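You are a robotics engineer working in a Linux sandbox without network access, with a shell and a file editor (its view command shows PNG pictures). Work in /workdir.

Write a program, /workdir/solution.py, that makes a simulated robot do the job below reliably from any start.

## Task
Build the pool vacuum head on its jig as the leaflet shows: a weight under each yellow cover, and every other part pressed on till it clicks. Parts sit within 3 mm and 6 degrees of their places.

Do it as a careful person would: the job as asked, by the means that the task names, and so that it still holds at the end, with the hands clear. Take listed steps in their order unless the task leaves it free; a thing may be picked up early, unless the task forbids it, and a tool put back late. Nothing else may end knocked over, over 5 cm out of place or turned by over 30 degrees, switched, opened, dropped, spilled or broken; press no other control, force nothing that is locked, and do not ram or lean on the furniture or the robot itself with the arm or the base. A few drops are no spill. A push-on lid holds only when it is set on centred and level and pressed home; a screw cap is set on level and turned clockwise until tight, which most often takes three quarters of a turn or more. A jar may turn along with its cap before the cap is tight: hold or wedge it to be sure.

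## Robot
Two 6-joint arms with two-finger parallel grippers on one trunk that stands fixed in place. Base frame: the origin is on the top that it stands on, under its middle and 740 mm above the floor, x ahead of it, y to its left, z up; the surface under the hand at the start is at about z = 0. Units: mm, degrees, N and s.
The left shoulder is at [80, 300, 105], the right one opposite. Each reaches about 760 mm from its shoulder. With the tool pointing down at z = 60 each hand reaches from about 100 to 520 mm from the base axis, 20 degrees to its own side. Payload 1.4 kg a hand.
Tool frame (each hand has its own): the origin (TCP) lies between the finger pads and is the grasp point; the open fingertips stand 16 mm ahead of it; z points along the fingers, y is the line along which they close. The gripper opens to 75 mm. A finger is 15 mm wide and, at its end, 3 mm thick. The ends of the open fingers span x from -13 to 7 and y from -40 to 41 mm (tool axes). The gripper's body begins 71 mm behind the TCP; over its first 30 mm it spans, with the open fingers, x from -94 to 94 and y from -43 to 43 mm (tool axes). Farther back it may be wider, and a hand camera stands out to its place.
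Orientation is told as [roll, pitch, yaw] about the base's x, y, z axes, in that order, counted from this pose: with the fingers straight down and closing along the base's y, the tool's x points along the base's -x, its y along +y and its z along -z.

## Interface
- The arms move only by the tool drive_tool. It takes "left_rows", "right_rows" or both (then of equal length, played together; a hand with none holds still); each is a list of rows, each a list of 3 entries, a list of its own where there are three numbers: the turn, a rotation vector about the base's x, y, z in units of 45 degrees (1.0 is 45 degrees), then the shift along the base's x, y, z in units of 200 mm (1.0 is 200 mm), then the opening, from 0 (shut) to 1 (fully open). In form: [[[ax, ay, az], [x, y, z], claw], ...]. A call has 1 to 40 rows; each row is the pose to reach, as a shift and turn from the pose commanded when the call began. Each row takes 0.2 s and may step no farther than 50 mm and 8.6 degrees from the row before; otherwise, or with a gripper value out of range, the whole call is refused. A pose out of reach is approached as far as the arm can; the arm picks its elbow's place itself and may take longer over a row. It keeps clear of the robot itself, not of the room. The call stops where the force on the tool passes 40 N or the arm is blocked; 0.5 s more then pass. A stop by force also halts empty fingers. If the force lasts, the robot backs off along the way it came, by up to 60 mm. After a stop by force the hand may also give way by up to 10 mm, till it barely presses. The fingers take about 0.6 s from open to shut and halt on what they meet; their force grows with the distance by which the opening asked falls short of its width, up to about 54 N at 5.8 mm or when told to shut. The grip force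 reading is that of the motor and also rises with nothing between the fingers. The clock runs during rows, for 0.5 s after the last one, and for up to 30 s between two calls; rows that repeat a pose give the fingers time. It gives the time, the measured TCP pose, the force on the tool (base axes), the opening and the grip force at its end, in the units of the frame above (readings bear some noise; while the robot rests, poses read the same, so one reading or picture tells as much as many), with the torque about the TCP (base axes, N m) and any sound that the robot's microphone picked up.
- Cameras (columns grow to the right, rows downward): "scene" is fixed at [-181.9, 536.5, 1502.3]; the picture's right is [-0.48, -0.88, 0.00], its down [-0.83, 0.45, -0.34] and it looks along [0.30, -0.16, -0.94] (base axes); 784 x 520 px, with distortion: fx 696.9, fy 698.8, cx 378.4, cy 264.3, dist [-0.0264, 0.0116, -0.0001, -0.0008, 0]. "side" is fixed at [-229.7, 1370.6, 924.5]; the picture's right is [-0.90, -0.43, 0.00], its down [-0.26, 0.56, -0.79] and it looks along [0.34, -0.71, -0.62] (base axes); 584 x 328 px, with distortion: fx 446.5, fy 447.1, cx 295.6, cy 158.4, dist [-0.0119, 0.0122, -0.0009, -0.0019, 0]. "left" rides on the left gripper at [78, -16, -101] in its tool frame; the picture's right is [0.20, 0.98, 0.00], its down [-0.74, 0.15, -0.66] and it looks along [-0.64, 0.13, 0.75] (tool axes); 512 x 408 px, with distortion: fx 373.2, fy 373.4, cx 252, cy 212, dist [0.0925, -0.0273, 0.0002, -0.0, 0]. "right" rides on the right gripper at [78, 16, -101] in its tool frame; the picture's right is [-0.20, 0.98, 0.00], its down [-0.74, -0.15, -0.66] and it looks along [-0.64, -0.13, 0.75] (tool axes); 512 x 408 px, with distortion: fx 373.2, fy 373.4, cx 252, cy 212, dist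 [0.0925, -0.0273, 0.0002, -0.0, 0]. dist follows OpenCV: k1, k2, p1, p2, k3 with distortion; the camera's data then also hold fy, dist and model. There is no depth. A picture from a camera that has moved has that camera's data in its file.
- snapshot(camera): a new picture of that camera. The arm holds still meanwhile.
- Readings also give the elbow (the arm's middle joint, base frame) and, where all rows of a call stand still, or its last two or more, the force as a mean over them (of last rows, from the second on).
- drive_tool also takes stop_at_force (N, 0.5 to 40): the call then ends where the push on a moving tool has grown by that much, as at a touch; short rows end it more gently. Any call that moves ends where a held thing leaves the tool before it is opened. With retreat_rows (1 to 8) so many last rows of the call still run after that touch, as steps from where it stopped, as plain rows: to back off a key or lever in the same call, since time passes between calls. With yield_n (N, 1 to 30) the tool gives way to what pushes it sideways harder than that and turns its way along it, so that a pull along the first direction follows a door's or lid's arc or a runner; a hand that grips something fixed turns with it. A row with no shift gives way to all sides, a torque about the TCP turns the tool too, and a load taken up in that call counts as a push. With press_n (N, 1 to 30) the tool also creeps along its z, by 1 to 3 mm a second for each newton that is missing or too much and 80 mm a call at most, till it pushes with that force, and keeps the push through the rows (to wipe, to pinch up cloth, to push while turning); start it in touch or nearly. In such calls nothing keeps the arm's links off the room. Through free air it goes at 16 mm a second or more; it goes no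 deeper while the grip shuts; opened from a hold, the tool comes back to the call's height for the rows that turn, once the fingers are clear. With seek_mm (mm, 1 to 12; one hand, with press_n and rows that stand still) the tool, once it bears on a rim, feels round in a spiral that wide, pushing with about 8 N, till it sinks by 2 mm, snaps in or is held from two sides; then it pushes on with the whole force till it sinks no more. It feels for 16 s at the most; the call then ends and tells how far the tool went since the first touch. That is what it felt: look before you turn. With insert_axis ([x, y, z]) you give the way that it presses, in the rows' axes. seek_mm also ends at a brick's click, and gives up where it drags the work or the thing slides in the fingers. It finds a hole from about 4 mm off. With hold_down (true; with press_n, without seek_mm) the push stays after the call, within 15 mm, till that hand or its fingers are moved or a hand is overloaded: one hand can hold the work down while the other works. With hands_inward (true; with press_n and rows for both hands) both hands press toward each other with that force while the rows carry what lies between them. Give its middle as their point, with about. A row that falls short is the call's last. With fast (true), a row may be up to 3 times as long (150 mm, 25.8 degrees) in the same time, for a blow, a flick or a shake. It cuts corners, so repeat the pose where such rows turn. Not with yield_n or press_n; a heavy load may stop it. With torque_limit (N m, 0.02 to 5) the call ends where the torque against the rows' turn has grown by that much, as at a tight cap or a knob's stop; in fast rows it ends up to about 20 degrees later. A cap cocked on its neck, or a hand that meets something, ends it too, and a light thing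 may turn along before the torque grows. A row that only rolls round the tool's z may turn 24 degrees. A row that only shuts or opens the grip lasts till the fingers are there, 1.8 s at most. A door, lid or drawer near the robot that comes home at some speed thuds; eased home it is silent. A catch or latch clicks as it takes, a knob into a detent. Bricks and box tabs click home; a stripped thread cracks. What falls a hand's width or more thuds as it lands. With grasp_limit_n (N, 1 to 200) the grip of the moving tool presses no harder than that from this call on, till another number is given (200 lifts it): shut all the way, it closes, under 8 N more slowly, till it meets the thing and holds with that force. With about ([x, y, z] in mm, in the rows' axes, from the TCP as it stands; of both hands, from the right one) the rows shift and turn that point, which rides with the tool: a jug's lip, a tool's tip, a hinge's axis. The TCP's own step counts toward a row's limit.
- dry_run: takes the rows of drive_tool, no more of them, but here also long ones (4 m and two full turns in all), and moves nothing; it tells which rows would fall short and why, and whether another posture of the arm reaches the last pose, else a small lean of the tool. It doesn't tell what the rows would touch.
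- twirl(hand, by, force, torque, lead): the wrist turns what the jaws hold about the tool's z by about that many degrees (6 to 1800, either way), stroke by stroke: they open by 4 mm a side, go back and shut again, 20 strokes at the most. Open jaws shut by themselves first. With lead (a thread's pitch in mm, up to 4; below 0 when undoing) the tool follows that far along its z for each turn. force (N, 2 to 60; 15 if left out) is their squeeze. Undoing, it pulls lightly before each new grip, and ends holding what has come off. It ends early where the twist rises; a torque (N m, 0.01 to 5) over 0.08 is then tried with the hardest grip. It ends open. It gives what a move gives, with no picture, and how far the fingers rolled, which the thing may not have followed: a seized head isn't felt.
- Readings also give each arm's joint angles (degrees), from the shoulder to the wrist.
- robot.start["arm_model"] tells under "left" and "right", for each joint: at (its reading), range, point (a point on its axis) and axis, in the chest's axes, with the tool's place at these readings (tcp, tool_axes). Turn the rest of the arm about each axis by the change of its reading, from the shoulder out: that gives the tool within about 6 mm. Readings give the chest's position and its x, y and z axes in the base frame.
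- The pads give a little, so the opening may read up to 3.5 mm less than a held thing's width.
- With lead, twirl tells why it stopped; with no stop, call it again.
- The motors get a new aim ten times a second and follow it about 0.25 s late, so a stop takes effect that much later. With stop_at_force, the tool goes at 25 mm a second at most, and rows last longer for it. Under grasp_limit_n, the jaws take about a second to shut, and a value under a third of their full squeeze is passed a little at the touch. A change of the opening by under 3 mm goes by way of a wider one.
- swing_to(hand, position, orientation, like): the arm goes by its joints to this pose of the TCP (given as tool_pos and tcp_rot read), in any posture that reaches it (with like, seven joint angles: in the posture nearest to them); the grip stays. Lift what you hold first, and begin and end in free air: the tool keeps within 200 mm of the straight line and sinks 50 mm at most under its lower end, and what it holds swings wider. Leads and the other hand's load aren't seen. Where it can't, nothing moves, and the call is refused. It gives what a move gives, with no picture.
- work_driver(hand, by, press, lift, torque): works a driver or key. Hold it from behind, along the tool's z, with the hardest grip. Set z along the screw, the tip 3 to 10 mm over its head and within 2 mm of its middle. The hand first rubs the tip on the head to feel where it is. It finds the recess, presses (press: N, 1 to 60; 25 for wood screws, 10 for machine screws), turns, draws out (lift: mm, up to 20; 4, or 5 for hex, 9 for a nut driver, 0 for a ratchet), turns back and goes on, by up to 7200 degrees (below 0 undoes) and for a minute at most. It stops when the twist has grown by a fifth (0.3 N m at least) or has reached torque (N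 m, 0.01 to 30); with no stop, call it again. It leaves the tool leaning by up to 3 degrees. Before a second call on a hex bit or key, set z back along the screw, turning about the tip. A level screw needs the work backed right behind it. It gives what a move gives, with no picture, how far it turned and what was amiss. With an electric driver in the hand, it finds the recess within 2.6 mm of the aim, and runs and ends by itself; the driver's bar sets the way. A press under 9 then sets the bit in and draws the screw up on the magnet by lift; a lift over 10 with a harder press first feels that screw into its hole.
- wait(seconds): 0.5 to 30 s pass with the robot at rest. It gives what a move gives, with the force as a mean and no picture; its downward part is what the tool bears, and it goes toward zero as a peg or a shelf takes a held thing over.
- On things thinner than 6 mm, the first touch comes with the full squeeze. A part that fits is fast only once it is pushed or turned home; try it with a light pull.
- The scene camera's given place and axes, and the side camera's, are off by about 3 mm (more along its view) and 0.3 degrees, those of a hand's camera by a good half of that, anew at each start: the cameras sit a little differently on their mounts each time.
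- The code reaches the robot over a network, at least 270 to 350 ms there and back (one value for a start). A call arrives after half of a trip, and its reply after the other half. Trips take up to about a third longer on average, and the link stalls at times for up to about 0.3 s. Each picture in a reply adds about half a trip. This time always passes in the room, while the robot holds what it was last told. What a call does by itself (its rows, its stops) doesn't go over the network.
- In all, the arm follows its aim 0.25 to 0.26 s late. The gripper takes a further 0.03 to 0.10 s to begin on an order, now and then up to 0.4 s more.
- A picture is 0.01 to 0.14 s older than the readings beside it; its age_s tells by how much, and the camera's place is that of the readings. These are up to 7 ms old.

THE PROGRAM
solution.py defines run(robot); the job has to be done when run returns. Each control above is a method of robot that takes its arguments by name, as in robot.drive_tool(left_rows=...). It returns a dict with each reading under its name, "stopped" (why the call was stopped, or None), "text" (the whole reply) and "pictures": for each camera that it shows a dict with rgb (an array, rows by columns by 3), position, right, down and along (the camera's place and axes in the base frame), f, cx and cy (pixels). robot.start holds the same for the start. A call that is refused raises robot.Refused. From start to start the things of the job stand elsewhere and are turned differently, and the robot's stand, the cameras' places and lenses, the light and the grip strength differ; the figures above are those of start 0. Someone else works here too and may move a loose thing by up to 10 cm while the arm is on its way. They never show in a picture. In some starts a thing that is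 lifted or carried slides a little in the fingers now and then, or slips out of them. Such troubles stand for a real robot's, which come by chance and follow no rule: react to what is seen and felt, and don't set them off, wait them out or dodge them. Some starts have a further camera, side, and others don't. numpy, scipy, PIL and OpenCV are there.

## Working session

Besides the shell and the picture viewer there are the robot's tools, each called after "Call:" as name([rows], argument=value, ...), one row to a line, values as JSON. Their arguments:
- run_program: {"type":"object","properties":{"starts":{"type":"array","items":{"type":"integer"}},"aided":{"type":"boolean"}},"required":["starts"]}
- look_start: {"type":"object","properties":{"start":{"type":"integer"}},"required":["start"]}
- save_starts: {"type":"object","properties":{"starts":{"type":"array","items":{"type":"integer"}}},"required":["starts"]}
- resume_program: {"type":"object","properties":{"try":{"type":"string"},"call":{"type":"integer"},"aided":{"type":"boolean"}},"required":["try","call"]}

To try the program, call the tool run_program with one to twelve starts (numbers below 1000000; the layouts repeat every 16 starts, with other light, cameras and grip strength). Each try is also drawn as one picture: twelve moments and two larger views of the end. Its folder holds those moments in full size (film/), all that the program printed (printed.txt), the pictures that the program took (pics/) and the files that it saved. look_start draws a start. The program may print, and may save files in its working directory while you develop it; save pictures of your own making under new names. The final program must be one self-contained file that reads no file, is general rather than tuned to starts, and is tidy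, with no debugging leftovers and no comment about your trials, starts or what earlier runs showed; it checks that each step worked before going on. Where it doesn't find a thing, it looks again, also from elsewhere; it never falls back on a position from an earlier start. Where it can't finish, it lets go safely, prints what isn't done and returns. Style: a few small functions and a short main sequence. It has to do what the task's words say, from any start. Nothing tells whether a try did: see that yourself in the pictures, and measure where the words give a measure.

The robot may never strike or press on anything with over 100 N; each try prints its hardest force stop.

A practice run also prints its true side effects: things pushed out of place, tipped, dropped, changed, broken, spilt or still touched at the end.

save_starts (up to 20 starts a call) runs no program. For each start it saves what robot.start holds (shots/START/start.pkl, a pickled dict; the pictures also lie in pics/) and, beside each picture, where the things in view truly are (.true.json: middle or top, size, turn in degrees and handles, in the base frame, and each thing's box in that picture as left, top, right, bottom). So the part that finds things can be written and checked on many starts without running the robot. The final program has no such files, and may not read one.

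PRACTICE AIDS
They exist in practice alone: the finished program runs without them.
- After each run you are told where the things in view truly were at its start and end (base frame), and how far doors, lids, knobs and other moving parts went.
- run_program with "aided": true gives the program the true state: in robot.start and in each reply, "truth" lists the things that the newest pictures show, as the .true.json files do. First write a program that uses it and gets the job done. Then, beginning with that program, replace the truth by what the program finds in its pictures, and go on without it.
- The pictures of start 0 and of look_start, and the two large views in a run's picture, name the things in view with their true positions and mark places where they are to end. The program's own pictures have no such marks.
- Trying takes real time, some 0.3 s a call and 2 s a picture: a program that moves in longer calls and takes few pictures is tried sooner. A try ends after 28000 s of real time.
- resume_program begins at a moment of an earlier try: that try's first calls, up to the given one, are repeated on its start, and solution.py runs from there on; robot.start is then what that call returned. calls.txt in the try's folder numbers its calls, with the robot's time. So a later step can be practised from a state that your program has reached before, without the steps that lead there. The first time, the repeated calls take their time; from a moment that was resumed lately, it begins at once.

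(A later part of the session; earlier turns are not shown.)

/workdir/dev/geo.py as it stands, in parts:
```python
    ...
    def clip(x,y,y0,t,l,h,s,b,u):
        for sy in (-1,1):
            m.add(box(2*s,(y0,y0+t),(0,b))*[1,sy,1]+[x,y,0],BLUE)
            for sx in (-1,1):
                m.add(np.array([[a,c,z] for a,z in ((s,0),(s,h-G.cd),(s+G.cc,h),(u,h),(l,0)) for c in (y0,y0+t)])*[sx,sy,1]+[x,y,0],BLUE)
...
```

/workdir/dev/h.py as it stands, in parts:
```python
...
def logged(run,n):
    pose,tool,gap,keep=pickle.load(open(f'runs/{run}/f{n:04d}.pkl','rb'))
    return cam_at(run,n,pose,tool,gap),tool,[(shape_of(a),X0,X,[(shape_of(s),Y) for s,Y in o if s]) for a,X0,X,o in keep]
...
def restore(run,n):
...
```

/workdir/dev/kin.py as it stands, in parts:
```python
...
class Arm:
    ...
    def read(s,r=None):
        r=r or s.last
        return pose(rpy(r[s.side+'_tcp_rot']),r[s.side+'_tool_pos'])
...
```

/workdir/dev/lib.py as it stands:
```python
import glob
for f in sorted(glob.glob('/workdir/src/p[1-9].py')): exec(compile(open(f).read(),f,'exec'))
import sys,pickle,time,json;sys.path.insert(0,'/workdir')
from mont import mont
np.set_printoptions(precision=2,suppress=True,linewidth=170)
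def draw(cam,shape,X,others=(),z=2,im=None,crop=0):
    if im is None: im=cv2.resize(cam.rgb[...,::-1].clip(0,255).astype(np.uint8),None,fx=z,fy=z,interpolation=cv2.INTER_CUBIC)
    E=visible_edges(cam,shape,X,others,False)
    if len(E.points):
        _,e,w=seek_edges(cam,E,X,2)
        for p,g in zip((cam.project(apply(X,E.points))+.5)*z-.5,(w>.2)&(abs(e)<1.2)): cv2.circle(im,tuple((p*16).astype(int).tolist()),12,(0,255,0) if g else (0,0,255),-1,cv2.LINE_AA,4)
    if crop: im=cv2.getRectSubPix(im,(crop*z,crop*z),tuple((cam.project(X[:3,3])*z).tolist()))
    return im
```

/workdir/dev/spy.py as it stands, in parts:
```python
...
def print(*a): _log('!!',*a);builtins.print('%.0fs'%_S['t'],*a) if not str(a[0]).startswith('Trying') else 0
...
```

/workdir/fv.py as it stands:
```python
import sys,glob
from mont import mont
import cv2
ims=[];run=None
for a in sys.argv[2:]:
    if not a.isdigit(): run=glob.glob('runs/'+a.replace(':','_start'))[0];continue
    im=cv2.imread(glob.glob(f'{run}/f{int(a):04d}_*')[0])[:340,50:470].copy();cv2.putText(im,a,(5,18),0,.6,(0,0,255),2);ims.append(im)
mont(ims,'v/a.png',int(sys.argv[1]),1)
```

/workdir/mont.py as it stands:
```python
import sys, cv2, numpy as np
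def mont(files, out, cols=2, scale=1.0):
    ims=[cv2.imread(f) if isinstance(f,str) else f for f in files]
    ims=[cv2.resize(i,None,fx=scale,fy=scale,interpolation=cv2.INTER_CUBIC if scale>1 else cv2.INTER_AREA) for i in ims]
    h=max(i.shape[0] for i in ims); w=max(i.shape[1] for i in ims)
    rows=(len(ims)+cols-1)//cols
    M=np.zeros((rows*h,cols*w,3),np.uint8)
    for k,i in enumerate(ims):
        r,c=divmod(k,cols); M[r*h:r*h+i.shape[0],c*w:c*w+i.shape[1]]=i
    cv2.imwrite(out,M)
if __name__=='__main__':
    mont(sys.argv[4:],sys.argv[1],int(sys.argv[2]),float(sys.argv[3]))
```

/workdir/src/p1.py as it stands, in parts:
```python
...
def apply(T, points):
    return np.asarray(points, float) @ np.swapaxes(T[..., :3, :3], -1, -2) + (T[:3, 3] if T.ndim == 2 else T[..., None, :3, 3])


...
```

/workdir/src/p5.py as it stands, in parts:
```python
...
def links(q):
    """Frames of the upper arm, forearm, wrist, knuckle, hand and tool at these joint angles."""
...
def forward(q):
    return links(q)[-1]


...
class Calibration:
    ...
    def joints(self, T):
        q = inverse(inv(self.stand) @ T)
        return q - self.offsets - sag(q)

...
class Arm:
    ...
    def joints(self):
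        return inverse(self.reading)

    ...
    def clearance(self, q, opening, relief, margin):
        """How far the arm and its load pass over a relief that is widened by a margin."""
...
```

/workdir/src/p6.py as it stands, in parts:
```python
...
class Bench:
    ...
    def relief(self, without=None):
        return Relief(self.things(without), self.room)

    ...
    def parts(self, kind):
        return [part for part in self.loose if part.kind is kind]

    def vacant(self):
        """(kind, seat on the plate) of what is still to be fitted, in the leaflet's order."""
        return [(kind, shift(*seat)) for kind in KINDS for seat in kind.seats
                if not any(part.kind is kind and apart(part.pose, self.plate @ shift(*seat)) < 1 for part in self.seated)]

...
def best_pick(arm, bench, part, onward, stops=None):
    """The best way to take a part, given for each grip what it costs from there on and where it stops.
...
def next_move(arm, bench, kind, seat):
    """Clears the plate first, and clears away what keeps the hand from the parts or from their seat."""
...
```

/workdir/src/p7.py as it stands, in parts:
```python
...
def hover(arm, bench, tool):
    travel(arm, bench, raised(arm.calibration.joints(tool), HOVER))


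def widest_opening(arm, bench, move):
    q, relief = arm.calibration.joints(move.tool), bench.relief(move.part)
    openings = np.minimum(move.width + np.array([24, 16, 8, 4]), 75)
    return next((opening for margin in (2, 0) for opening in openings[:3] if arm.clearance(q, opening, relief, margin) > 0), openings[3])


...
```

```bash
cd /workdir; grep -v -E "survey|^  #" runs/018_start43/out.txt | cut -c1-230
```

```text
   found wei [192 -50   7] 0.85; wei [578  43   7] 0.84; wei [277 -20   7] 0.84; cov [262  90   9] 0.81; cov [405  49   9] 0.80; cov [423 206   9] 0.80; whe [254 838  19] 0.76; cov [425 287   9] 0.75; wei [113 187   7] 0.74; whe [
cal 0.65 0.73 0.65 0.67 0.69 0.70 0.67 0.67 [-18.93   1.58   1.01   0.07   0.12   0.17] [ 0.   -0.72 -0.48 -3.05 -1.39  1.46]
   inspected handle [393. 432.  14.] q [-19.  12.  89.  73.  92.  91.]
 plan weight at [192. -50.   7.] like 0.85 cost 2 w 28 skew [ 0. -0.  0.] q [63. 28. 93. 59. 90. 71.] stop None
 picked weight at [193. -51.   7.] like 0.85 cost 2 w 28 skew [ 0. -0.  0.] q [63. 28. 92. 59. 91. 74.] stop None gap 27.6
 pressed weight True [-0.6 -0.2  0.4] lead [ 0.7  0.5 -0.4] lags -0.3 0.4 0.3 0.7 0.0 -0.4 0.3 1.4 2.8 W
 plan weight at [277. -20.   7.] like 0.84 cost 2 w 28 skew [ 0. -0.  0.] q [52. 36. 81. 63. 90. 39.] stop None
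 picked weight at [279. -23.   7.] like 0.84 cost 2 w 28 skew [ 0. -0.  0.] q [52. 35. 82. 62. 91. 45.] stop None gap 27.2
 pressed weight False [ 0.3 -0.   6.8] lead [-2.  -0.8 -1.1] lags 0.2 0.5 1.4 2.3 W
 pressed weight False [ 0.2 -0.5  7.9] lead [-1.2 -0.7 -0.3] lags -0.6 0.7 1.6 2.6 W
 pressed weight False [ 0.3 -0.5  7.9] lead [-2.2  0.2 -0.8] lags -0.7 0.5 1.9 2.5 W
!! Trying again: the weight does not go home.
 put down lags 0.1 -0.0 -0.2 0.7 1.7 2.9 1.7 -0.9
 plan weight at [ 92. 559.  13.] like 1.00 cost 5 w 28 skew [0. 0. 0.] q [-83.   1. 126.  43.  89.  -8.] stop None
 picked weight at [ 93. 564.   9.] like 1.00 cost 5 w 28 skew [0. 0. 0.] q [-82.   4. 123.  44.  90.  -7.] stop None gap 27.4
 pressed weight True [ 1.1 -0.5 -1.1] lead [ 0.7 -0.6 -0.4] lags 0.8 -0.1 0.2 -0.4 -0.7 -0.2 -0.4 0.6 2.1 W
 plan weight at [113. 187.   7.] like 0.74 cost 9 w 28 skew [ 0. -0.  0.] q [ 81. -20. 145.  55.  90. -38.] stop None
  call 154 {'left hand out of reach, approached as far as the arm can': "row 3 (row 3: the arm would meet the robot's body; short by 5.0 mm and 0.0 degrees)"} F [-1.1, -0.5, 1.6] at [125.9, 183.9, 45.0]
  call 155 {'left hand out of reach, approached as far as the arm can': "row 1 (row 1: the arm would meet the robot's body; short by 11.0 mm and 0.0 degrees)"} F [-0.9, -0.7, 1.7] at [125.9, 184.0, 45.0]
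 picked None gap 52.3
!! Trying again: the arm falls short.
 plan weight at [112. 184.   8.] like 0.74 cost 11 w 28 skew [ 0. -0.  0.] q [ 83. -20. 145.  55.  91. -39.] stop None
  call 164 {'left hand out of reach, approached as far as the arm can': "row 2 (row 2: the arm would meet the robot's body; short by 7.0 mm and 0.0 degrees)"} F [-0.7, -1.0, 1.0] at [125.9, 187.3, 57.0]
 picked None gap 52.3
!! Trying again: the arm falls short.
 plan weight at [112. 184.   8.] like 0.74 cost 12 w 28 skew [ 0. -0.  0.] q [ 83. -20. 145.  55.  90. -40.] stop None
  call 173 {'left hand out of reach, approached as far as the arm can': "row 2 (row 2: the arm would meet the robot's body; short by 12.0 mm and 0.0 degrees)"} F [0.6, 1.3, 1.5] at [124.7, 187.3, 59.5]
 picked None gap 52.3
!! Trying again: the arm falls short.
 plan weight at [112. 184.   7.] like 0.74 cost 12 w 28 skew [ 0. -0.  0.] q [ 83. -20. 145.  55.  91. -39.] stop None
  call 182 {'left hand out of reach, approached as far as the arm can': "row 2 (row 2: the arm would meet the robot's body; short by 6.0 mm and 0.0 degrees)"} F [-0.5, -1.3, 2.0] at [125.0, 186.5, 55.2]
 picked None gap 52.3
!! Trying again: the arm falls short.
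 plan weight at [112. 184.   8.] like 0.74 cost 13 w 28 skew [ 0. -0.  0.] q [ 83. -20. 145.  55.  90. -40.] stop None
  call 191 {'left hand out of reach, approached as far as the arm can': "row 3 (row 3: the arm would meet the robot's body; short by 6.0 mm and 0.0 degrees)"} F [1.3, 0.3, 2.9] at [126.5, 184.7, 44.6]
  call 192 {'left hand out of reach, approached as far as the arm can': "row 1 (row 1: the arm would meet the robot's body; short by 8.0 mm and 0.0 degrees)"} F [1.2, 0.2, 1.8] at [126.6, 184.9, 44.5]
  call 193 {'left hand out of reach, approached as far as the arm can': "row 1 (row 1: the arm would meet the robot's body; short by 11.0 mm and 0.0 degrees)"} F [0.9, -0.5, 0.9] at [126.6, 184.9, 44.5]
 picked None gap 52.3
!! Trying again: the arm falls short.
 plan weight at [112. 184.   8.] like 0.74 cost 15 w 56 skew [ 0. -0.  0.] q [ 58. -20. 144.  56.  91.  26.] stop None
  call 201 {'left hand out of reach, approached as far as the arm can': "row 20 (row 20: the arm would meet the robot's body; short by 8.0 mm and 0.0 degrees)"} F [0.8, -1.6, 0.6] at [125.5, 188.9, 75.9]
  call 202 {'left hand out of reach, approached as far as the arm can': "row 4 (row 4: the arm would meet the robot's body; short by 7.0 mm and 0.0 degrees)"} F [1.4, -0.2, 2.5] at [125.9, 184.5, 46.2]
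  call 203 {'left hand out of reach, approached as far as the arm can': "row 1 (row 1: the arm would meet the robot's body; short by 5.0 mm and 0.0 degrees)"} F [1.7, 2.3, 0.6] at [126.1, 184.8, 45.1]
 picked None gap 52.1
!! Trying again: the arm falls short.
 plan weight at [112. 184.   7.] like 0.74 cost 15 w 56 skew [ 0. -0.  0.] q [ 58. -21. 145.  55.  91.  26.] stop None
 picked weight at [113. 184.   7.] like 0.74 cost 15 w 56 skew [ 0. -0.  0.] q [ 58. -21. 145.  55.  91.  26.] stop None gap 55.6
 pressed weight True [ 0.3  0.6 -0.5] lead [-0.2 -1.8  1.5] lags -0.2 0.7 0.1 -0.0 0.2 0.1 0.4 0.7 1.9 3.3 W
 plan weight at [578.  43.   7.] like 0.84 cost 30 w 28 skew [ 0. -0.  0.] q [ 32.  52.  58.  38. 116.  35.] stop (array([101., 633.,   7.]), array([0., 0., 1.]))
   inspected weight [575.  41.   6.] q [ 20.  19.  91.  34.  77. 104.]
 plan weight at [575.  41.   6.] like 0.84 cost 30 w 28 skew [ 0. -0.  0.] q [ 35.  48.  70.  25. 125.  37.] stop (array([101., 633.,   7.]), array([0., 0., 1.]))
  call 248 {'stopped': 'stopped in row 25 (left hand): the force on the tool passed its limit at 44 N (the readings are from after the stop); the commanded pose is now the measured one'} F [0.9, -1.8, 6.7] at [542.4, 42.1, 17.9]
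 picked None gap 53.3
!! Trying again: stopped in row 25 (left hand): the force on the tool passed its limit at 44 N (the readings are from after the stop); the commanded pose is now the measured one.
   found wei [554  28   7] 1.04; cov [426 128   9] 0.97;
 plan weight at [554.  28.   7.] like 1.04 cost 26 w 28 skew [ 0. -0.  0.] q [ 32.  47.  65.  35. 104.  21.] stop (array([101., 633.,   7.]), array([0., 0., 1.]))
   inspected weight [554.  29.   5.] q [ 32.  30.  81.  40. 100. 108.]
 plan weight at [554.  29.   5.] like 1.04 cost 26 w 28 skew [ 0. -0.  0.] q [ 32.  50.  60.  40. 108.  29.] stop (array([101., 633.,   7.]), array([0., 0., 1.]))
 picked None gap 51.9
!! Trying again: the fingers do not get down beside the weight.
 plan weight at [561.  24.   7.] like 1.04 cost 31 w 28 skew [ 0. -0.  0.] q [ 35.  41.  84.  11. 117.  25.] stop (array([101., 633.,   7.]), array([0., 0., 1.]))
 picked None gap 51.9
!! Trying again: the fingers do not get down beside the weight.
 plan weight at [560.  25.   7.] like 1.04 cost 34 w 28 skew [  0.  -0. -26.] q [29. 50. 60. 37. 92.  3.] stop (array([101., 633.,   7.]), array([0., 0., 1.]))
  call 315 {} F [-9.1, 5.5, 25.0] at [576.3, 30.5, 40.2]
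  call 316 {} F [-8.7, 6.0, 25.8] at [573.1, 31.6, 30.4]
 picked None gap 65.1
!! Trying again: the fingers do not get down beside the weight.
 plan weight at [560.  23.   7.] like 1.04 cost 36 w 28 skew [ 0. -0. 13.] q [ 35.  52.  58.  41. 120.  42.] stop (array([101., 633.,   7.]), array([0., 0., 1.]))
 picked None gap 59.1
!! Trying again: the fingers do not get down beside the weight.
 plan weight at [560.  24.   7.] like 1.04 cost 38 w 28 skew [  0.  -0. -13.] q [ 31.  49.  62.  36. 100.  16.] stop (array([101., 633.,   7.]), array([0., 0., 1.]))
 picked None gap 59.1
!! Trying again: the fingers do not get down beside the weight.
 plan weight at [559.  24.   6.] like 1.04 cost 41 w 28 skew [ 0. -0. 13.] q [ 37.  45.  75.  22. 126.  38.] stop (array([101., 633.,   7.]), array([0., 0., 1.]))
 picked None gap 59.1
!! Trying again: the fingers do not get down beside the weight.
 plan weight at [559.  25.   7.] like 1.04 cost 41 w 28 skew [  0.  -0. -26.] q [30. 39. 84. 11. 93.  3.] stop (array([101., 633.,   7.]), array([0., 0., 1.]))
 picked None gap 64.9
!! Trying again: the fingers do not get down beside the weight.
  call 406 {'left hand out of reach, approached as far as the arm can': 'row 18 (row 18: joint 4 at its end (1 is at the shoulder); short by 11.0 mm and 2.0 degrees)'} F [-4.7, -2.5, -7.0] at [382.9, 489.2, 315.1]
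!! Trying again: the arm falls short.
 plan weight at [558.  24.   6.] like 1.04 cost 44 w 28 skew [  0.  -0. -13.] q [ 33.  38.  89.   5. 106.  14.] stop (array([101., 633.,   7.]), array([0., 0., 1.]))
 picked weight at [559.  27.   7.] like 1.04 cost 44 w 28 skew [  0.  -0. -13.] q [ 33.  38.  89.   5. 106.  14.] stop (array([101., 633.,   7.]), array([0., 0., 1.])) gap 27.1
 put down lags -4.1 -2.2 -1.1 -1.0 -0.2 0.7 0.2 1.1 2.1 0.9 3.2
 plan weight at [101. 633.  10.] like 1.00 cost 2 w 28 skew [0. 0. 0.] q [-82.  28.  93.  60.  90.  -7.] stop None
 picked weight at [100. 635.   9.] like 1.00 cost 2 w 28 skew [0. 0. 0.] q [-81.  29.  92.  61.  91.  -8.] stop None gap 27.4
 pressed weight True [0.4 0.3 0.2] lead [0.1 3.5 1.4] lags 0.9 -0.0 0.4 -0.4 -0.2 0.6 0.2 1.3 2.7 W
 plan cover at [262.  90.   9.] like 0.81 cost 1 w 42 skew [ 0. -0.  0.] q [ 39.  13. 114.  53.  90.  60.] stop None
 picked cover at [264.  90.   8.] like 0.81 cost 2 w 42 skew [ 0. -0.  0.] q [ 39.  13. 114.  53.  91.  60.] stop None gap 41.4
 pressed cover True [ 0.9  0.4 -0.6] lead [1.3 2.3 1.4] lags -0.5 0.5 0.6 0.4 0.0 0.0 0.6 0.2 0.9*
 plan cover at [426. 128.   9.] like 0.97 cost 7 w 42 skew [ 0. -0.  0.] q [25. 27. 94. 44. 91.  3.] stop None
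 picked cover at [429. 128.   8.] like 0.97 cost 7 w 42 skew [ 0. -0.  0.] q [25. 28. 93. 44. 92.  8.] stop None gap 41.3
 pressed cover True [-0.  -0.9 -0. ] lead [0.4 2.  0.7] lags -1.3 -0.3 0.1 -0.3 -0.3 -0.6 0.5 1.5 2.7 3.5 W
 plan cover at [425. 287.   9.] like 0.75 cost 4 w 42 skew [ 0. -0.  0.] q [   9.   21.  103.   56.   90. -104.] stop None
 picked cover at [425. 287.   7.] like 0.75 cost 3 w 42 skew [ 0. -0.  0.] q [  9.  23. 101.  56.  90. -97.] stop None gap 41.4
 pressed cover True [ 0.6  0.6 -1.2] lead [0.5 2.6 0.6] lags 0.1 1.1 0.2 -0.3 0.6 -0.0 1.0 2.3 3.6 W
 plan cover at [423. 206.   9.] like 0.80 cost 5 w 42 skew [ 0. -0.  0.] q [14. 26. 96. 49. 92. 13.] stop None
 picked cover at [425. 206.   8.] like 0.80 cost 5 w 42 skew [ 0. -0.  0.] q [14. 26. 96. 48. 93. 10.] stop None gap 41.5
 pressed cover True [ 0.7  0.2 -0.7] lead [0.4 2.3 0.9] lags -0.8 0.2 0.2 -0.4 -0.4 0.6 1.4 2.4 0.7*
 plan wheel at [ 31. 511.  19.] like 0.68 cost 1 w 14 skew [-0.  0.  0.] q [-99.  -0. 123.  57.  90.   7.] stop None
 picked wheel at [ 34. 512.  20.] like 0.68 cost 2 w 14 skew [-0.  0.  0.] q [-102.   -5.  127.   54.   87.    6.] stop None gap 13.1
 pressed wheel True [-0.2 -0.5 -0.2] lead [0.2 1.9 1.3] lags 0.2 -0.1 0.0 -0.1 -0.2 -0.4 -0.1 -0.2 0.0 0.0 -0.4 0.2 0.3*
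 plan wheel at [117. 740.  19.] like 0.69 cost 2 w 14 skew [0. 0. 0.] q [-83.  33.  79.  53.  84. -22.] stop None
 picked wheel at [120. 741.  22.] like 0.69 cost 3 w 14 skew [0. 0. 0.] q [-85.  36.  74.  58.  78. -29.] stop None gap 12.9
 pressed wheel True [ 0.6 -0.1  0.1] lead [1.2 2.4 2.1] lags -0.9 0.5 -0.0 0.4 1.2 1.0 -0.0 0.5 0.6 0.8 0.5 0.4 0.7*
 plan wheel at [341. 569.  19.] like 0.72 cost 3 w 14 skew [0. 0. 0.] q [-37.  26.  91.  63.  90. -98.] stop None
 picked wheel at [343. 570.  20.] like 0.72 cost 3 w 14 skew [0. 0. 0.] q [-50.  27.  89.  60.  89.  66.] stop None gap 12.8
 pressed wheel True [-0.2 -0.5  1.2] lead [0.8 1.3 1.6] lags -0.1 -0.1 0.3 0.2 -0.7 -0.0 0.2 0.4 0.7 0.0 -0.1 0.2*
 plan wheel at [229. 690.  28.] like 0.72 cost 4 w 14 skew [0. 0. 0.] q [-65.  32.  78.  63. 104.  64.] stop None
 picked wheel at [233. 690.  30.] like 0.72 cost 6 w 14 skew [0. 0. 0.] q [ -51.   33.   86.   63.  114. -100.] stop None gap 12.6
 pressed wheel True [-0.9  0.1  1.5] lead [0.2 2.  1.4] lags -0.5 0.2 0.1 -0.6 -0.3 -0.2 -0.0 -0.4 -0.2 -0.4 0.3 0.6*
 plan wheel at [390. 780.  19.] like 0.71 cost 5 w 14 skew [0. 0. 0.] q [-66.  50.  64.  34.  47. -47.] stop None
   inspected wheel [392. 782.  18.] q [-57.  39.  75.  40.  90. 107.]
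 picked wheel at [391. 782.  21.] like 0.71 cost 6 w 14 skew [0. 0. 0.] q [-66.  49.  64.  34.  47. -54.] stop None gap 12.8
  call 755 {} F [3.2, -0.1, 31.4] at [205.7, 209.6, 82.8]
  call 756 {} F [5.0, 0.4, 37.5] at [205.9, 209.8, 82.4]
  call 757 {} F [2.8, 0.6, 34.1] at [206.1, 209.9, 82.5]
  call 758 {} F [5.7, -0.1, 35.0] at [206.1, 210.0, 82.5]
  call 760 {'stopped': 'stopped in row 1 (left hand): the force on the tool passed its limit at 51 N (the readings are from after the stop); the commanded pose is now the measured one'} F [2.7, 2.1, 16.2] at [207.3, 209.4, 86.0]
!! Trying again: stopped in row 1 (left hand): the force on the tool passed its limit at 51 N (the readings are from after the stop); the commanded pose is now the measured one.
 put down lags -1.7 -1.8 -0.9 0.1 -0.4 -0.6 0.3 1.4 2.9 1.5 -1.6
 plan wheel at [275.  25.  20.] like 1.00 cost 3 w 14 skew [ 0. -0.  0.] q [52. 20. 98. 54. 91.  7.] stop None
 picked wheel at [275.  25.  19.] like 1.00 cost 3 w 14 skew [ 0. -0.  0.] q [51. 24. 93. 59. 90.  7.] stop None gap 13.2
 pressed wheel True [-0.5  0.5 -2.9] lead [ 2.  -1.9  3. ] lags -0.6 0.3 -0.4 -0.2 -0.3 -0.0 -0.0 -1.1 -0.9 -0.3 0.6 0.4 1.1 2.2 3.3 W 3.9 5.0 5.3*
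  call 819 {'heard': 'pop'} F [-1.2, 2.0, 25.7] at [203.7, 217.1, 53.3]
!! Trying again: the wheel does not sit in its seat.
   inspected wheel [202. 202.  34.] q [ 32. -11. 123.  71.  92.   6.]
 plan wheel at [202. 202.  34.] like 1.00 cost 4 w 14 skew [ 0. -0.  0.] q [ 36. -28. 139.  55.  99.  35.] stop None
  call 837 {'heard': 'pop'} F [0.0, -1.2, -2.9] at [203.8, 211.0, 100.8]
 picked wheel at [201. 203.  35.] like 1.00 cost 4 w 14 skew [ 0. -0.  0.] q [ 36. -28. 139.  56.  99.  34.] stop None gap 12.7
 pressed wheel True [ 0.4 -0.1  0.9] lead [ 1.5 -0.9  2.9] lags 0.7 0.5 0.5 -0.3 -0.0 -0.6 -0.5 -1.0 -0.8 -0.0 -0.6 0.1*
 plan wheel at [582. 603.  19.] like 0.71 cost 9 w 14 skew [0. 0. 0.] q [-40.  55.  54.  37.  48. -45.] stop None
   inspected wheel [583. 603.  18.] q [-46.  39.  68.  46.  51.  72.]
 picked wheel at [583. 602.  19.] like 0.71 cost 9 w 14 skew [0. 0. 0.] q [-40.  53.  58.  32.  49. -37.] stop None gap 12.7
 pressed wheel True [-0.6 -0.1  2.6] lead [ 0.2 -1.3  3.2] lags 0.1 -0.2 -0.5 0.0 0.6 1.4 0.9 -0.1 0.2 0.5 0.3*
 plan wheel at [254. 838.  19.] like 0.76 cost 25 w 38 skew [0. 0. 0.] q [-72.  52.  54.  43.  80. -17.] stop (array([275.,  24.,  19.]), array([0., 0., 1.]))
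   inspected wheel [256. 838.  20.] q [-72.  36.  79.  38.  90. 107.]
 plan wheel at [256. 838.  20.] like 0.76 cost 24 w 38 skew [0. 0. 0.] q [-72.  52.  54.  43.  78. -19.] stop (array([275.,  24.,  19.]), array([0., 0., 1.]))
 picked wheel at [259. 838.  21.] like 0.76 cost 24 w 38 skew [0. 0. 0.] q [-72.  52.  54.  43.  78. -19.] stop (array([275.,  24.,  19.]), array([0., 0., 1.])) gap 36.4
 put down lags -3.5 -1.9 0.1 1.1 0.9 1.4 1.1 0.9 1.3 1.7 2.9 1.6 1.1
 plan wheel at [276.  24.  17.] like 1.00 cost 3 w 14 skew [ 0. -0.  0.] q [ 59.  21.  98.  61.  90. -75.] stop None
 picked None gap 38.5
!! Trying again: the wheel is not where it was seen.
   found whe [247  55  15] 0.96;
 plan wheel at [247.  55.  15.] like 0.96 cost 27 w 38 skew [ 0. -0.  0.] q [48. 28. 95. 65. 87. 21.] stop (array([142., 656.,  19.]), array([0., 0., 1.]))
   inspected wheel [248.  50.  15.] q [ 52.  19.  96.  69.  92. -12.]
 plan wheel at [248.  50.  15.] like 0.96 cost 27 w 38 skew [ 0. -0.  0.] q [49. 29. 93. 66. 87. 17.] stop (array([142., 656.,  19.]), array([0., 0., 1.]))
 picked wheel at [248.  51.  15.] like 0.96 cost 27 w 38 skew [ 0. -0.  0.] q [49. 29. 93. 66. 87. 17.] stop (array([142., 656.,  19.]), array([0., 0., 1.])) gap 36.2
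 put down lags -3.8 -2.2 0.3 0.8 0.1 0.1 0.7 2.1 0.9 1.6
 plan wheel at [142. 657.  21.] like 1.00 cost 3 w 14 skew [0. 0. 0.] q [-84.  24.  93.  63.  90.  82.] stop None
 picked wheel at [139. 656.  21.] like 1.00 cost 3 w 14 skew [0. 0. 0.] q [-84.  23.  95.  62.  90.  82.] stop None gap 13.1
 pressed wheel True [ 0.4 -0.   0.8] lead [ 0.1 -1.1  2.8] lags 0.5 -0.0 -0.3 0.1 -0.2 0.1 0.1 -0.2 0.7 -0.0 -0.3 -0.1*
  call 994 {'heard': 'pop'} F [-1.1, -1.0, 0.9] at [207.5, 394.0, 60.7]
!! Trying again: the wheel does not sit in its seat.
   inspected wheel [202. 398.  34.] q [-32. -10. 123.  72.  92.  11.]
 plan wheel at [202. 398.  34.] like 1.00 cost 2 w 14 skew [0. 0. 0.] q [-27. -12. 130.  62.  91. -27.] stop None
  call 1014 {'heard': 'pop'} F [-0.3, 1.5, -2.7] at [209.7, 394.6, 103.9]
 picked wheel at [202. 397.  35.] like 1.00 cost 2 w 14 skew [0. 0. 0.] q [-27. -12. 130.  62.  91. -27.] stop None gap 12.8
 pressed wheel True [-0.  -0.3  1.1] lead [-0.  -1.5  3. ] lags 0.5 0.4 -0.4 -0.4 0.1 -0.2 0.8 0.4 0.3 -0.3 -0.3 0.1*
 plan wheel at [179. 575.  15.] like 0.73 cost 32 w 38 skew [0. 0. 0.] q [-50.  25. 103.  63. 106. -53.] stop (array([275.,  24.,  19.]), array([0., 0., 1.]))
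   inspected wheel [181. 577.  14.] q [-62.  16.  99.  68.  92.  -7.]
 plan wheel at [181. 577.  14.] like 0.73 cost 32 w 38 skew [0. 0. 0.] q [-61.  29.  94.  69.  89. -46.] stop (array([275.,  24.,  19.]), array([0., 0., 1.]))
 picked wheel at [182. 575.  15.] like 0.73 cost 31 w 38 skew [0. 0. 0.] q [-60.  26.  97.  67.  90. -47.] stop (array([275.,  24.,  19.]), array([0., 0., 1.])) gap 36.7
 put down lags -3.1 -1.4 -0.4 0.0 -0.1 0.5 0.3 -0.2 0.9 2.0 0.8 -0.8
 plan wheel at [277.  25.  19.] like 1.00 cost 3 w 14 skew [ 0. -0.  0.] q [ 56.  23.  94.  60.  87. -49.] stop None
 picked wheel at [273.  23.  20.] like 1.00 cost 3 w 14 skew [ 0. -0.  0.] q [ 56.  22.  95.  60.  87. -49.] stop None gap 12.7
 pressed wheel True [ 0.2 -0.1  1.2] lead [ 0.5 -0.8  3.2] lags -0.5 -0.2 0.9 0.6 0.6 -0.4 -0.3 0.1 -0.2 -0.1 0.1 0.3*
 plan hose cuff at [417. 366.  34.] like 0.57 cost 3 w 38 skew [0. 0. 0.] q [-11.  21.  94.  55.  91.   5.] stop None
 picked hose cuff at [417. 365.  34.] like 0.57 cost 3 w 38 skew [0. 0. 0.] q [-10.  21.  94.  55.  90.  -3.] stop None gap 36.4
 pressed hose cuff True [-0.4 -0.8 -0.2] lead [ 0.5 -1.6  3. ] lags -1.4 -1.0 -0.7 0.3 -0.3 0.1 0.2 0.2 -0.2 -0.5 -0.2 -0.1 -0.1 0.4 0.3 0.9*
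 plan handle at [393. 432.  14.] like 0.53 cost 48 w 28 skew [ 0.  0. 13.] q [  8.  32. 100.  66. 118. -87.] stop (array([290.,  36.,  68.]), array([0., 0., 1.]))
 picked handle at [393. 432.  14.] like 0.53 cost 48 w 28 skew [ 0.  0. 26.] q [  7.  31.  98.  61. 118. -71.] stop (array([290.,  36.,  68.]), array([0., 0., 1.])) gap 29.1
 put down lags 0.2 0.2 0.0 1.4 2.7 1.2 -4.9
   inspected handle [291.  34.  75.] q [48. -3. 94. 72. 91. 87.]
!! Trying again: the handle is not where it was seen.
   found han [268   7  15] 0.88;
   inspected handle [270.   9.  11.] q [54. 11. 90. 73. 91. 87.]
 plan handle at [270.   9.  11.] like 0.88 cost 41 w 28 skew [ 0. -0.  0.] q [ 79.  43.  80.  74. 114. -56.] stop (array([290.,  36.,  68.]), array([0., 0., 1.]))
 picked handle at [268.   3.  13.] like 0.88 cost 42 w 28 skew [ 0. -0.  0.] q [ 83.  36.  93.  58. 122. -50.] stop (array([290.,  36.,  68.]), array([0., 0., 1.])) gap 28.1
 put down lags -1.0 -0.8 0.4 1.8 0.6 -2.5
   inspected handle [286.  41.  66.] q [47. -4. 95. 72. 90. 87.]
 plan handle at [286.  41.  66.] like 1.00 cost 34 w 28 skew [ 0. -0.  0.] q [50.  6. 96. 58. 96. 18.] stop (array([290.,  36.,  68.]), array([0., 0., 1.]))
 picked handle at [286.  39.  69.] like 1.00 cost 34 w 28 skew [ 0. -0.  0.] q [50.  6. 96. 58. 96. 18.] stop (array([290.,  36.,  68.]), array([0., 0., 1.])) gap 28.1
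 put down lags -2.7 -1.1 -0.8 -0.5 -0.8 -0.3 0.9 2.0 0.8 -0.5
   inspected handle [290.  43.  66.] q [48. -4. 97. 71. 91. 87.]
 plan handle at [290.  43.  66.] like 1.00 cost 15 w 28 skew [ 0. -0.  0.] q [ 34.   5. 106.  63.  76. 114.] stop None
 picked handle at [289.  42.  66.] like 1.00 cost 15 w 28 skew [ 0. -0.  0.] q [ 31.   9. 103.  65.  70.  98.] stop None gap 28.6
 pressed handle True [-1.   2.5 -1.3] lead [1.1 0.4 3.7] lags 0.1 0.6 0.6 -0.1 0.1 0.5 0.7 2.4 3.2 W 1.4 1.1 1.6 1.2 2.0 1.3 1.1 2.0 1.6 1.2 1.1 1.1*
!! The vacuum head is built.
real 00:35:12 01:07:57
```

View /workdir/runs/018_start43/film.png

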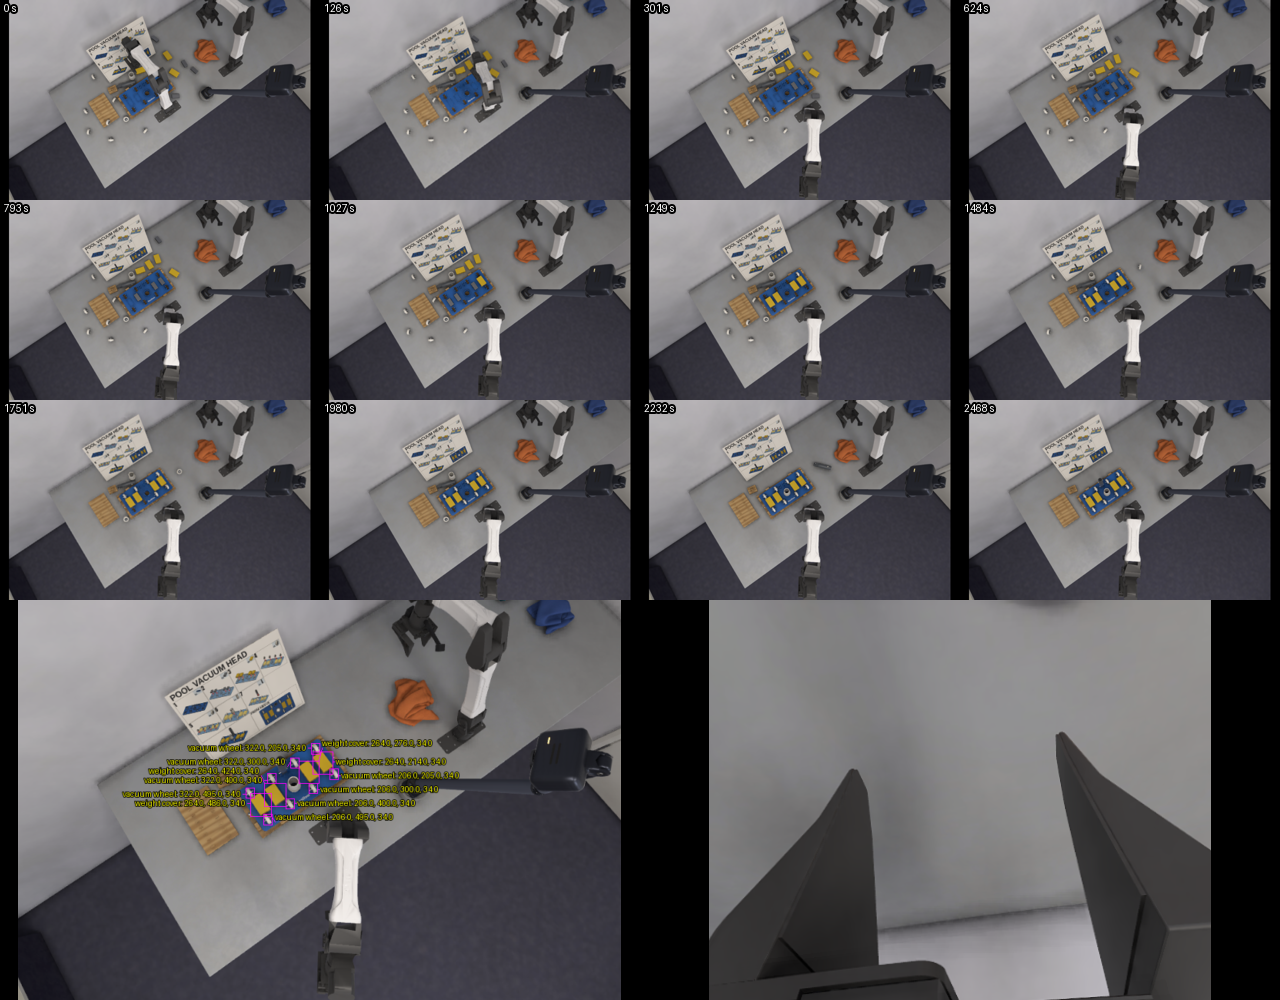

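```bash
cd /workdir; grep -E -B2 "call [0-9]+ \{|!!" runs/018_start42/out.txt | grep -v survey | cut -c1-200; echo; grep -n -E "^  #(6[0-9]|7[0-9]|8[0-9]|9[0-9]|24[0-9]|25[0-9]|26[0-9]|27[0-9]|75[0-9]|74[0-9]) " runs/018_start43/out.txt; sed -n '246,249p;752,756p' runs/018_start43/calls.txt | cut -c1-300; ls runs/018_start43/film
```

```text
  #272 seat (0.42 0.57) 0.57/28 [-0.2  2.2  1.9] [5.4 0.2 0.3] 0.68/1 [-0.3  0.8 -0.4] [0.4 0.2 0.3]
  #274 seat (0.55 0.70) 0.70/2 [ 0.  -1.5  1.4] [ 0.3 -0.6 -0.4] 0.58/1 [ 0.6  0.4 -0.3] [0.3 0.4 0.5]
  call 288 {} F [-3.7, -3.5, 24.8] at [258.9, 491.6, 50.0]
  call 289 {} F [-4.5, -6.9, 28.3] at [258.2, 491.2, 49.0]
--
  #294 seat (0.79 0.82) 0.79/2 [ 0.   0.1 -0.1] [-0.1  0.1  0. ] 0.57/1 [ 1.2 -0.3 -0.2] [0.2 0.5 0.4]
  #296 seat (0.80 0.80) 0.80/2 [0.  0.  0.2] [0.3 0.1 0. ] 0.60/1 [ 1.  -0.1 -0.4] [0.3 0.5 0.3]
  call 312 {} F [0.1, -4.1, 27.4] at [257.7, 490.6, 49.5]
  call 313 {} F [-1.5, -5.8, 30.0] at [257.3, 490.1, 48.5]
--
  #664 m_whe 0.23/4 [-23.7  15.1   0.8] [  3.4  -4.6 168.4]
 picked None gap 38.6
!! Trying again: the wheel is not where it was seen.
--
 pressed handle True [ 0.2 -0.1 -0.2] lead [ 0.9  1.7 -0.2] lags 0.5 -0.4 -0.2 -0.6 0.9 0.5 -0.5 -0.4 0.3 -0.3 -0.3 0.3 0.2 0.1 0.1 0.1 0.3 0.0 0.6 0.8*
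  #804 check
!! The vacuum head is built.

17:  #60 m_wei 0.60/5 [-1.3 -0.3 -0.1] [-0.6 -0.5 -0.3]
19:  #66 seat (0.65 0.70) 0.65/2 [-0.2  0.5  0.1] [ 0.  -0.1 -0.3] 0.70/1 [ 0.6  0.1 -0.3] [-0.3 -0.1 -0.1]
20:  #69 seat (0.46 0.80) 0.80/28 [-5.3 -0.1  2.2] [ 0.3 -4.2  0.3] 0.61/1 [ 1.   0.1 -0.3] [-0.1 -0.2 -0.2]
21:  #71 seat (0.60 0.60) 0.60/2 [-0.  0.  0.] [-0. -0.  0.] 0.62/1 [ 0.2 -0.2  0.1] [-0.1 -0.  -0.3]
23:  #78 seat (0.57 0.58) 0.57/2 [ 0.1 -0.1  0.2] [-0.  -0.2  0. ] 0.64/1 [ 0.2 -0.5 -0.2] [-0.2 -0.1 -0.3]
24:  #81 seat (0.60 0.60) 0.60/2 [-0.1 -0.   0.1] [-0.  -0.2 -0. ] 0.63/1 [ 0.6 -0.7 -0.3] [-0.2 -0.  -0.4]
26:  #88 seat (0.57 0.53) 0.57/2 [-0.  -0.   0.1] [-0.  -0.2  0. ] 0.63/1 [ 0.4 -0.1 -0.1] [-0.2 -0.  -0.2]
27:  #90 seat (0.61 0.61) 0.61/2 [0. 0. 0.] [-0.1 -0.1  0. ] 0.62/1 [ 0.2  0.2 -0.5] [-0.2 -0.  -0.1]
94:  #243 m_wei 0.72/4 [-3.  -2.  -1.3] [0.3 1.2 3.6]
97:  #247 m_wei 0.59/9 [ 5.  -0.1  1.3] [ -0.4  -0.8 178.4]
104:  #254 m_wei 0.65/4 [ 0.4  1.3 -1.9] [  -1.4   -0.5 -172.1]
107:  #261 m_wei 0.52/9 [ 5.1 -5.9  0.6] [  1.2   0.8 179.4]
108:  #267 m_wei 0.64/9 [ 5.3  0.9 -0.9] [-0.1 -0.9 -0.1]
234:  #740 m_whe 0.70/4 [ 1.8  2.1 -1. ] [ 5.5  1.  -4.7]
236:  #745 m_whe 0.51/9 [4.1 1.3 1.1] [1.3 0.6 6.8]
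238:  #753 seat (0.79 0.79) 0.79/2 [-0.4  0.1 -0.1] [-0.3  0.   0. ] 0.67/1 [ 0.4 -0.5 -0.1] [-0.3 -0.  -0.1]
243:  #759 seat (0.82 0.81) 0.82/2 [-0.  -0.1 -0.1] [-0.3  0.   0. ] 0.68/1 [-1.6  1.3 -3.5] [ 0.2  0.7 -0.2]
246 540.3 s drive_tool
247 540.6 s snapshot
248 547.9 s drive_tool
249 549.5 s drive_tool
752 1448.0 s drive_tool
753 1448.2 s snapshot
754 1450.6 s drive_tool
755 1451.7 s drive_tool
756 1452.7 s drive_tool
00_0s.png
01_126s.png
02_301s.png
03_624s.png
04_793s.png
05_1027s.png
06_1249s.png
07_1484s.png
08_1751s.png
09_1980s.png
10_2232s.png
11_2468s.png
```

```bash
cd /workdir; python fv.py 4 018:43 66 69 71 78 243 247 261 267 753 759 018:42 272 664; ls runs/018_start43/ | grep -v -E "^[fb]0|^[fb]1"
```

```text
calls.txt
film
film.png
out.txt
pics
printed.txt
solution.py
```

View /workdir/v/a.png

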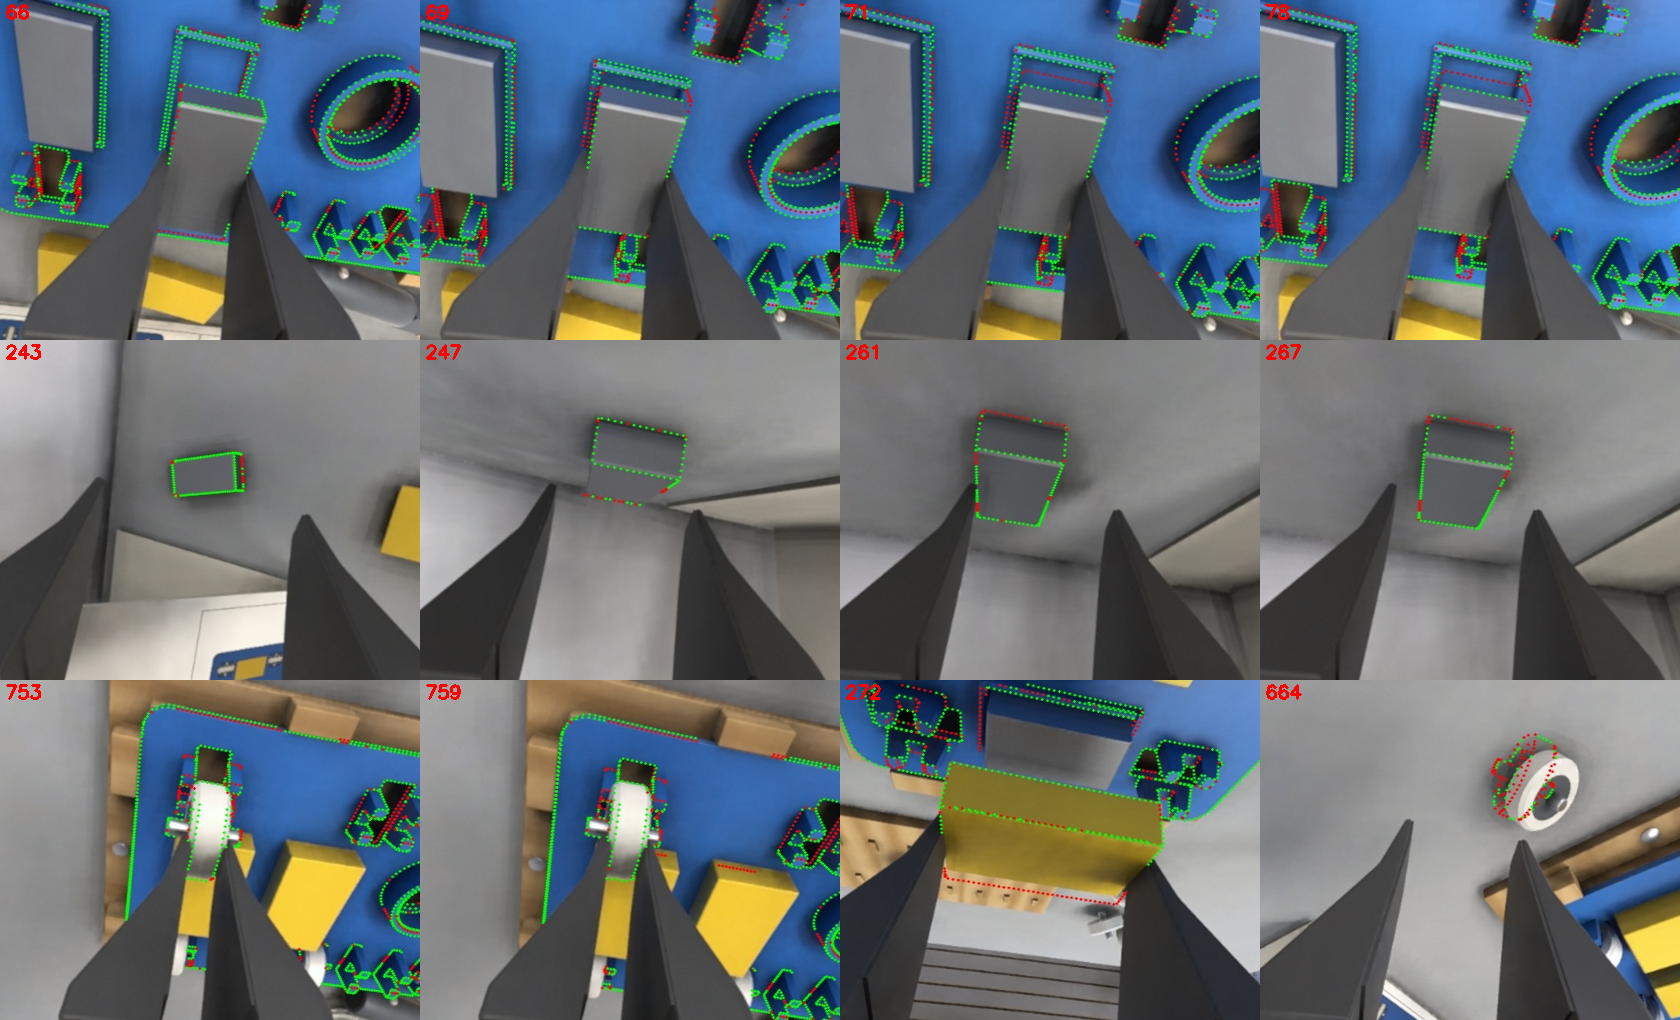

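```bash
cd /workdir; cat > t38.py <<'E'
exec(open('dev/h.py').read())
run='018_start43'
for n in (155,164,173,182,193,203,248,760):
    a,b=restore(run,n);q=a.joints;fr=links(q);hand=apply(a.tool,HAND_DOTS)
    beside=apply(inv(fr[0]),hand);beside[...,2]-=np.clip(beside[...,2],0,264);i=norm(beside,axis=-1).argmin()
    rb=norm(hand[:,:2]-a.calibration.stand[:2,3]-[60,300],axis=1);j=rb.argmin()
    print(n,q.round(),a.tool[:3,3].round(),'upper',norm(beside,axis=-1).min().round(),HAND_DOTS[i].round(),'col',rb[j].round(),hand[j].round(),HAND_DOTS[j].round(),'clear',a.clearance(q[None],a.gap,b.relief(),2).round(),'stand',a.calibration.stand[:3,3].round())
a,b=restore(run,243)
cam,tool,F=logged(run,247);a.reading=a.command=forward(a.calibration.joints(tool));print(a.joints.round(),tool[:3,3].round())
p=b.parts(WEIGHT)[0];m=next_move(a,b,WEIGHT,b.plate@b.vacant()[0][1]);p.pose=F[0][2]
m=best_pick(a,b,p,m.onward,m.stops);print(m.cost,a.calibration.joints(m.tool).round(),m.tool[:3,3].round());a.opening=widest_opening(a,b,m);a.gap=52
hover(a,b,m.tool)
E
python t38.py
```

```text
155 [ 77. -20. 140.  63.  92. -47.] [105. 171.  45.] upper 67.0 [ 84. -31. -92.] col 90.0 [128. 276. 156.] [ 101.  -34. -111.] clear [22.] stand [-18.   2.   1.]
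164 [ 77. -21. 138.  67.  92. -47.] [106. 175.  57.] upper 70.0 [ 84. -31. -92.] col 91.0 [129. 277. 169.] [ 101.  -34. -111.] clear [25.] stand [-18.   2.   1.]
173 [ 77. -22. 138.  67.  92. -47.] [104. 175.  59.] upper 70.0 [ 84. -31. -92.] col 90.0 [122. 260. 187.] [  82.  -30. -128.] clear [25.] stand [-18.   2.   1.]
182 [ 77. -20. 138.  66.  92. -47.] [105. 174.  55.] upper 69.0 [ 84. -31. -92.] col 90.0 [129. 277. 167.] [ 101.  -34. -111.] clear [24.] stand [-18.   2.   1.]
193 [ 77. -19. 140.  63.  92. -48.] [106. 172.  44.] upper 69.0 [ 84. -31. -92.] col 93.0 [131. 275. 156.] [ 101.  -34. -111.] clear [24.] stand [-18.   2.   1.]
203 [ 77. -21. 141.  63.  93. -47.] [106. 172.  45.] upper 67.0 [ 84. -31. -92.] col 90.0 [128. 277. 156.] [ 101.  -34. -111.] clear [22.] stand [-18.   2.   1.]
248 [ 22.  50.  61.  46.  55. -64.] [532.  38.  24.] upper 240.0 [ -44.  -30. -195.] col 466.0 [477. 136. 193.] [ -44.  -30. -195.] clear [-74.] stand [-18.   2.   1.]
760 [ 25.  -8. 122.  71.  89.  23.] [200. 201.  86.] upper 105.0 [ 106.   -9. -111.] col 119.0 [ 97. 196. 201.] [ 106.   -9. -111.] clear [-1.] stand [-18.   2.   1.]
[ 34.  51.  62.  32. 125.  35.] [567.  39.  32.]
29.769767624945963 [ 32.  58.  48.  44. 119.  35.] [572.  39.  22.]Traceback (most recent call last):
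  File "/workdir/t38.py", line 12, in <module>
    hover(a,b,m.tool)
    ~~~~~^^^^^^^^^^^^
  File "/workdir/src/p7.py", line 149, in hover
    travel(arm, bench, raised(arm.calibration.joints(tool), HOVER))
    ~~~~~~^^^^^^^^^^^^^^^^^^^^^^^^^^^^^^^^^^^^^^^^^^^^^^^^^^^^^^^^^
  File "/workdir/src/p6.py", line 233, in travel
    raise Setback('no free way')
Setback: no free way
```

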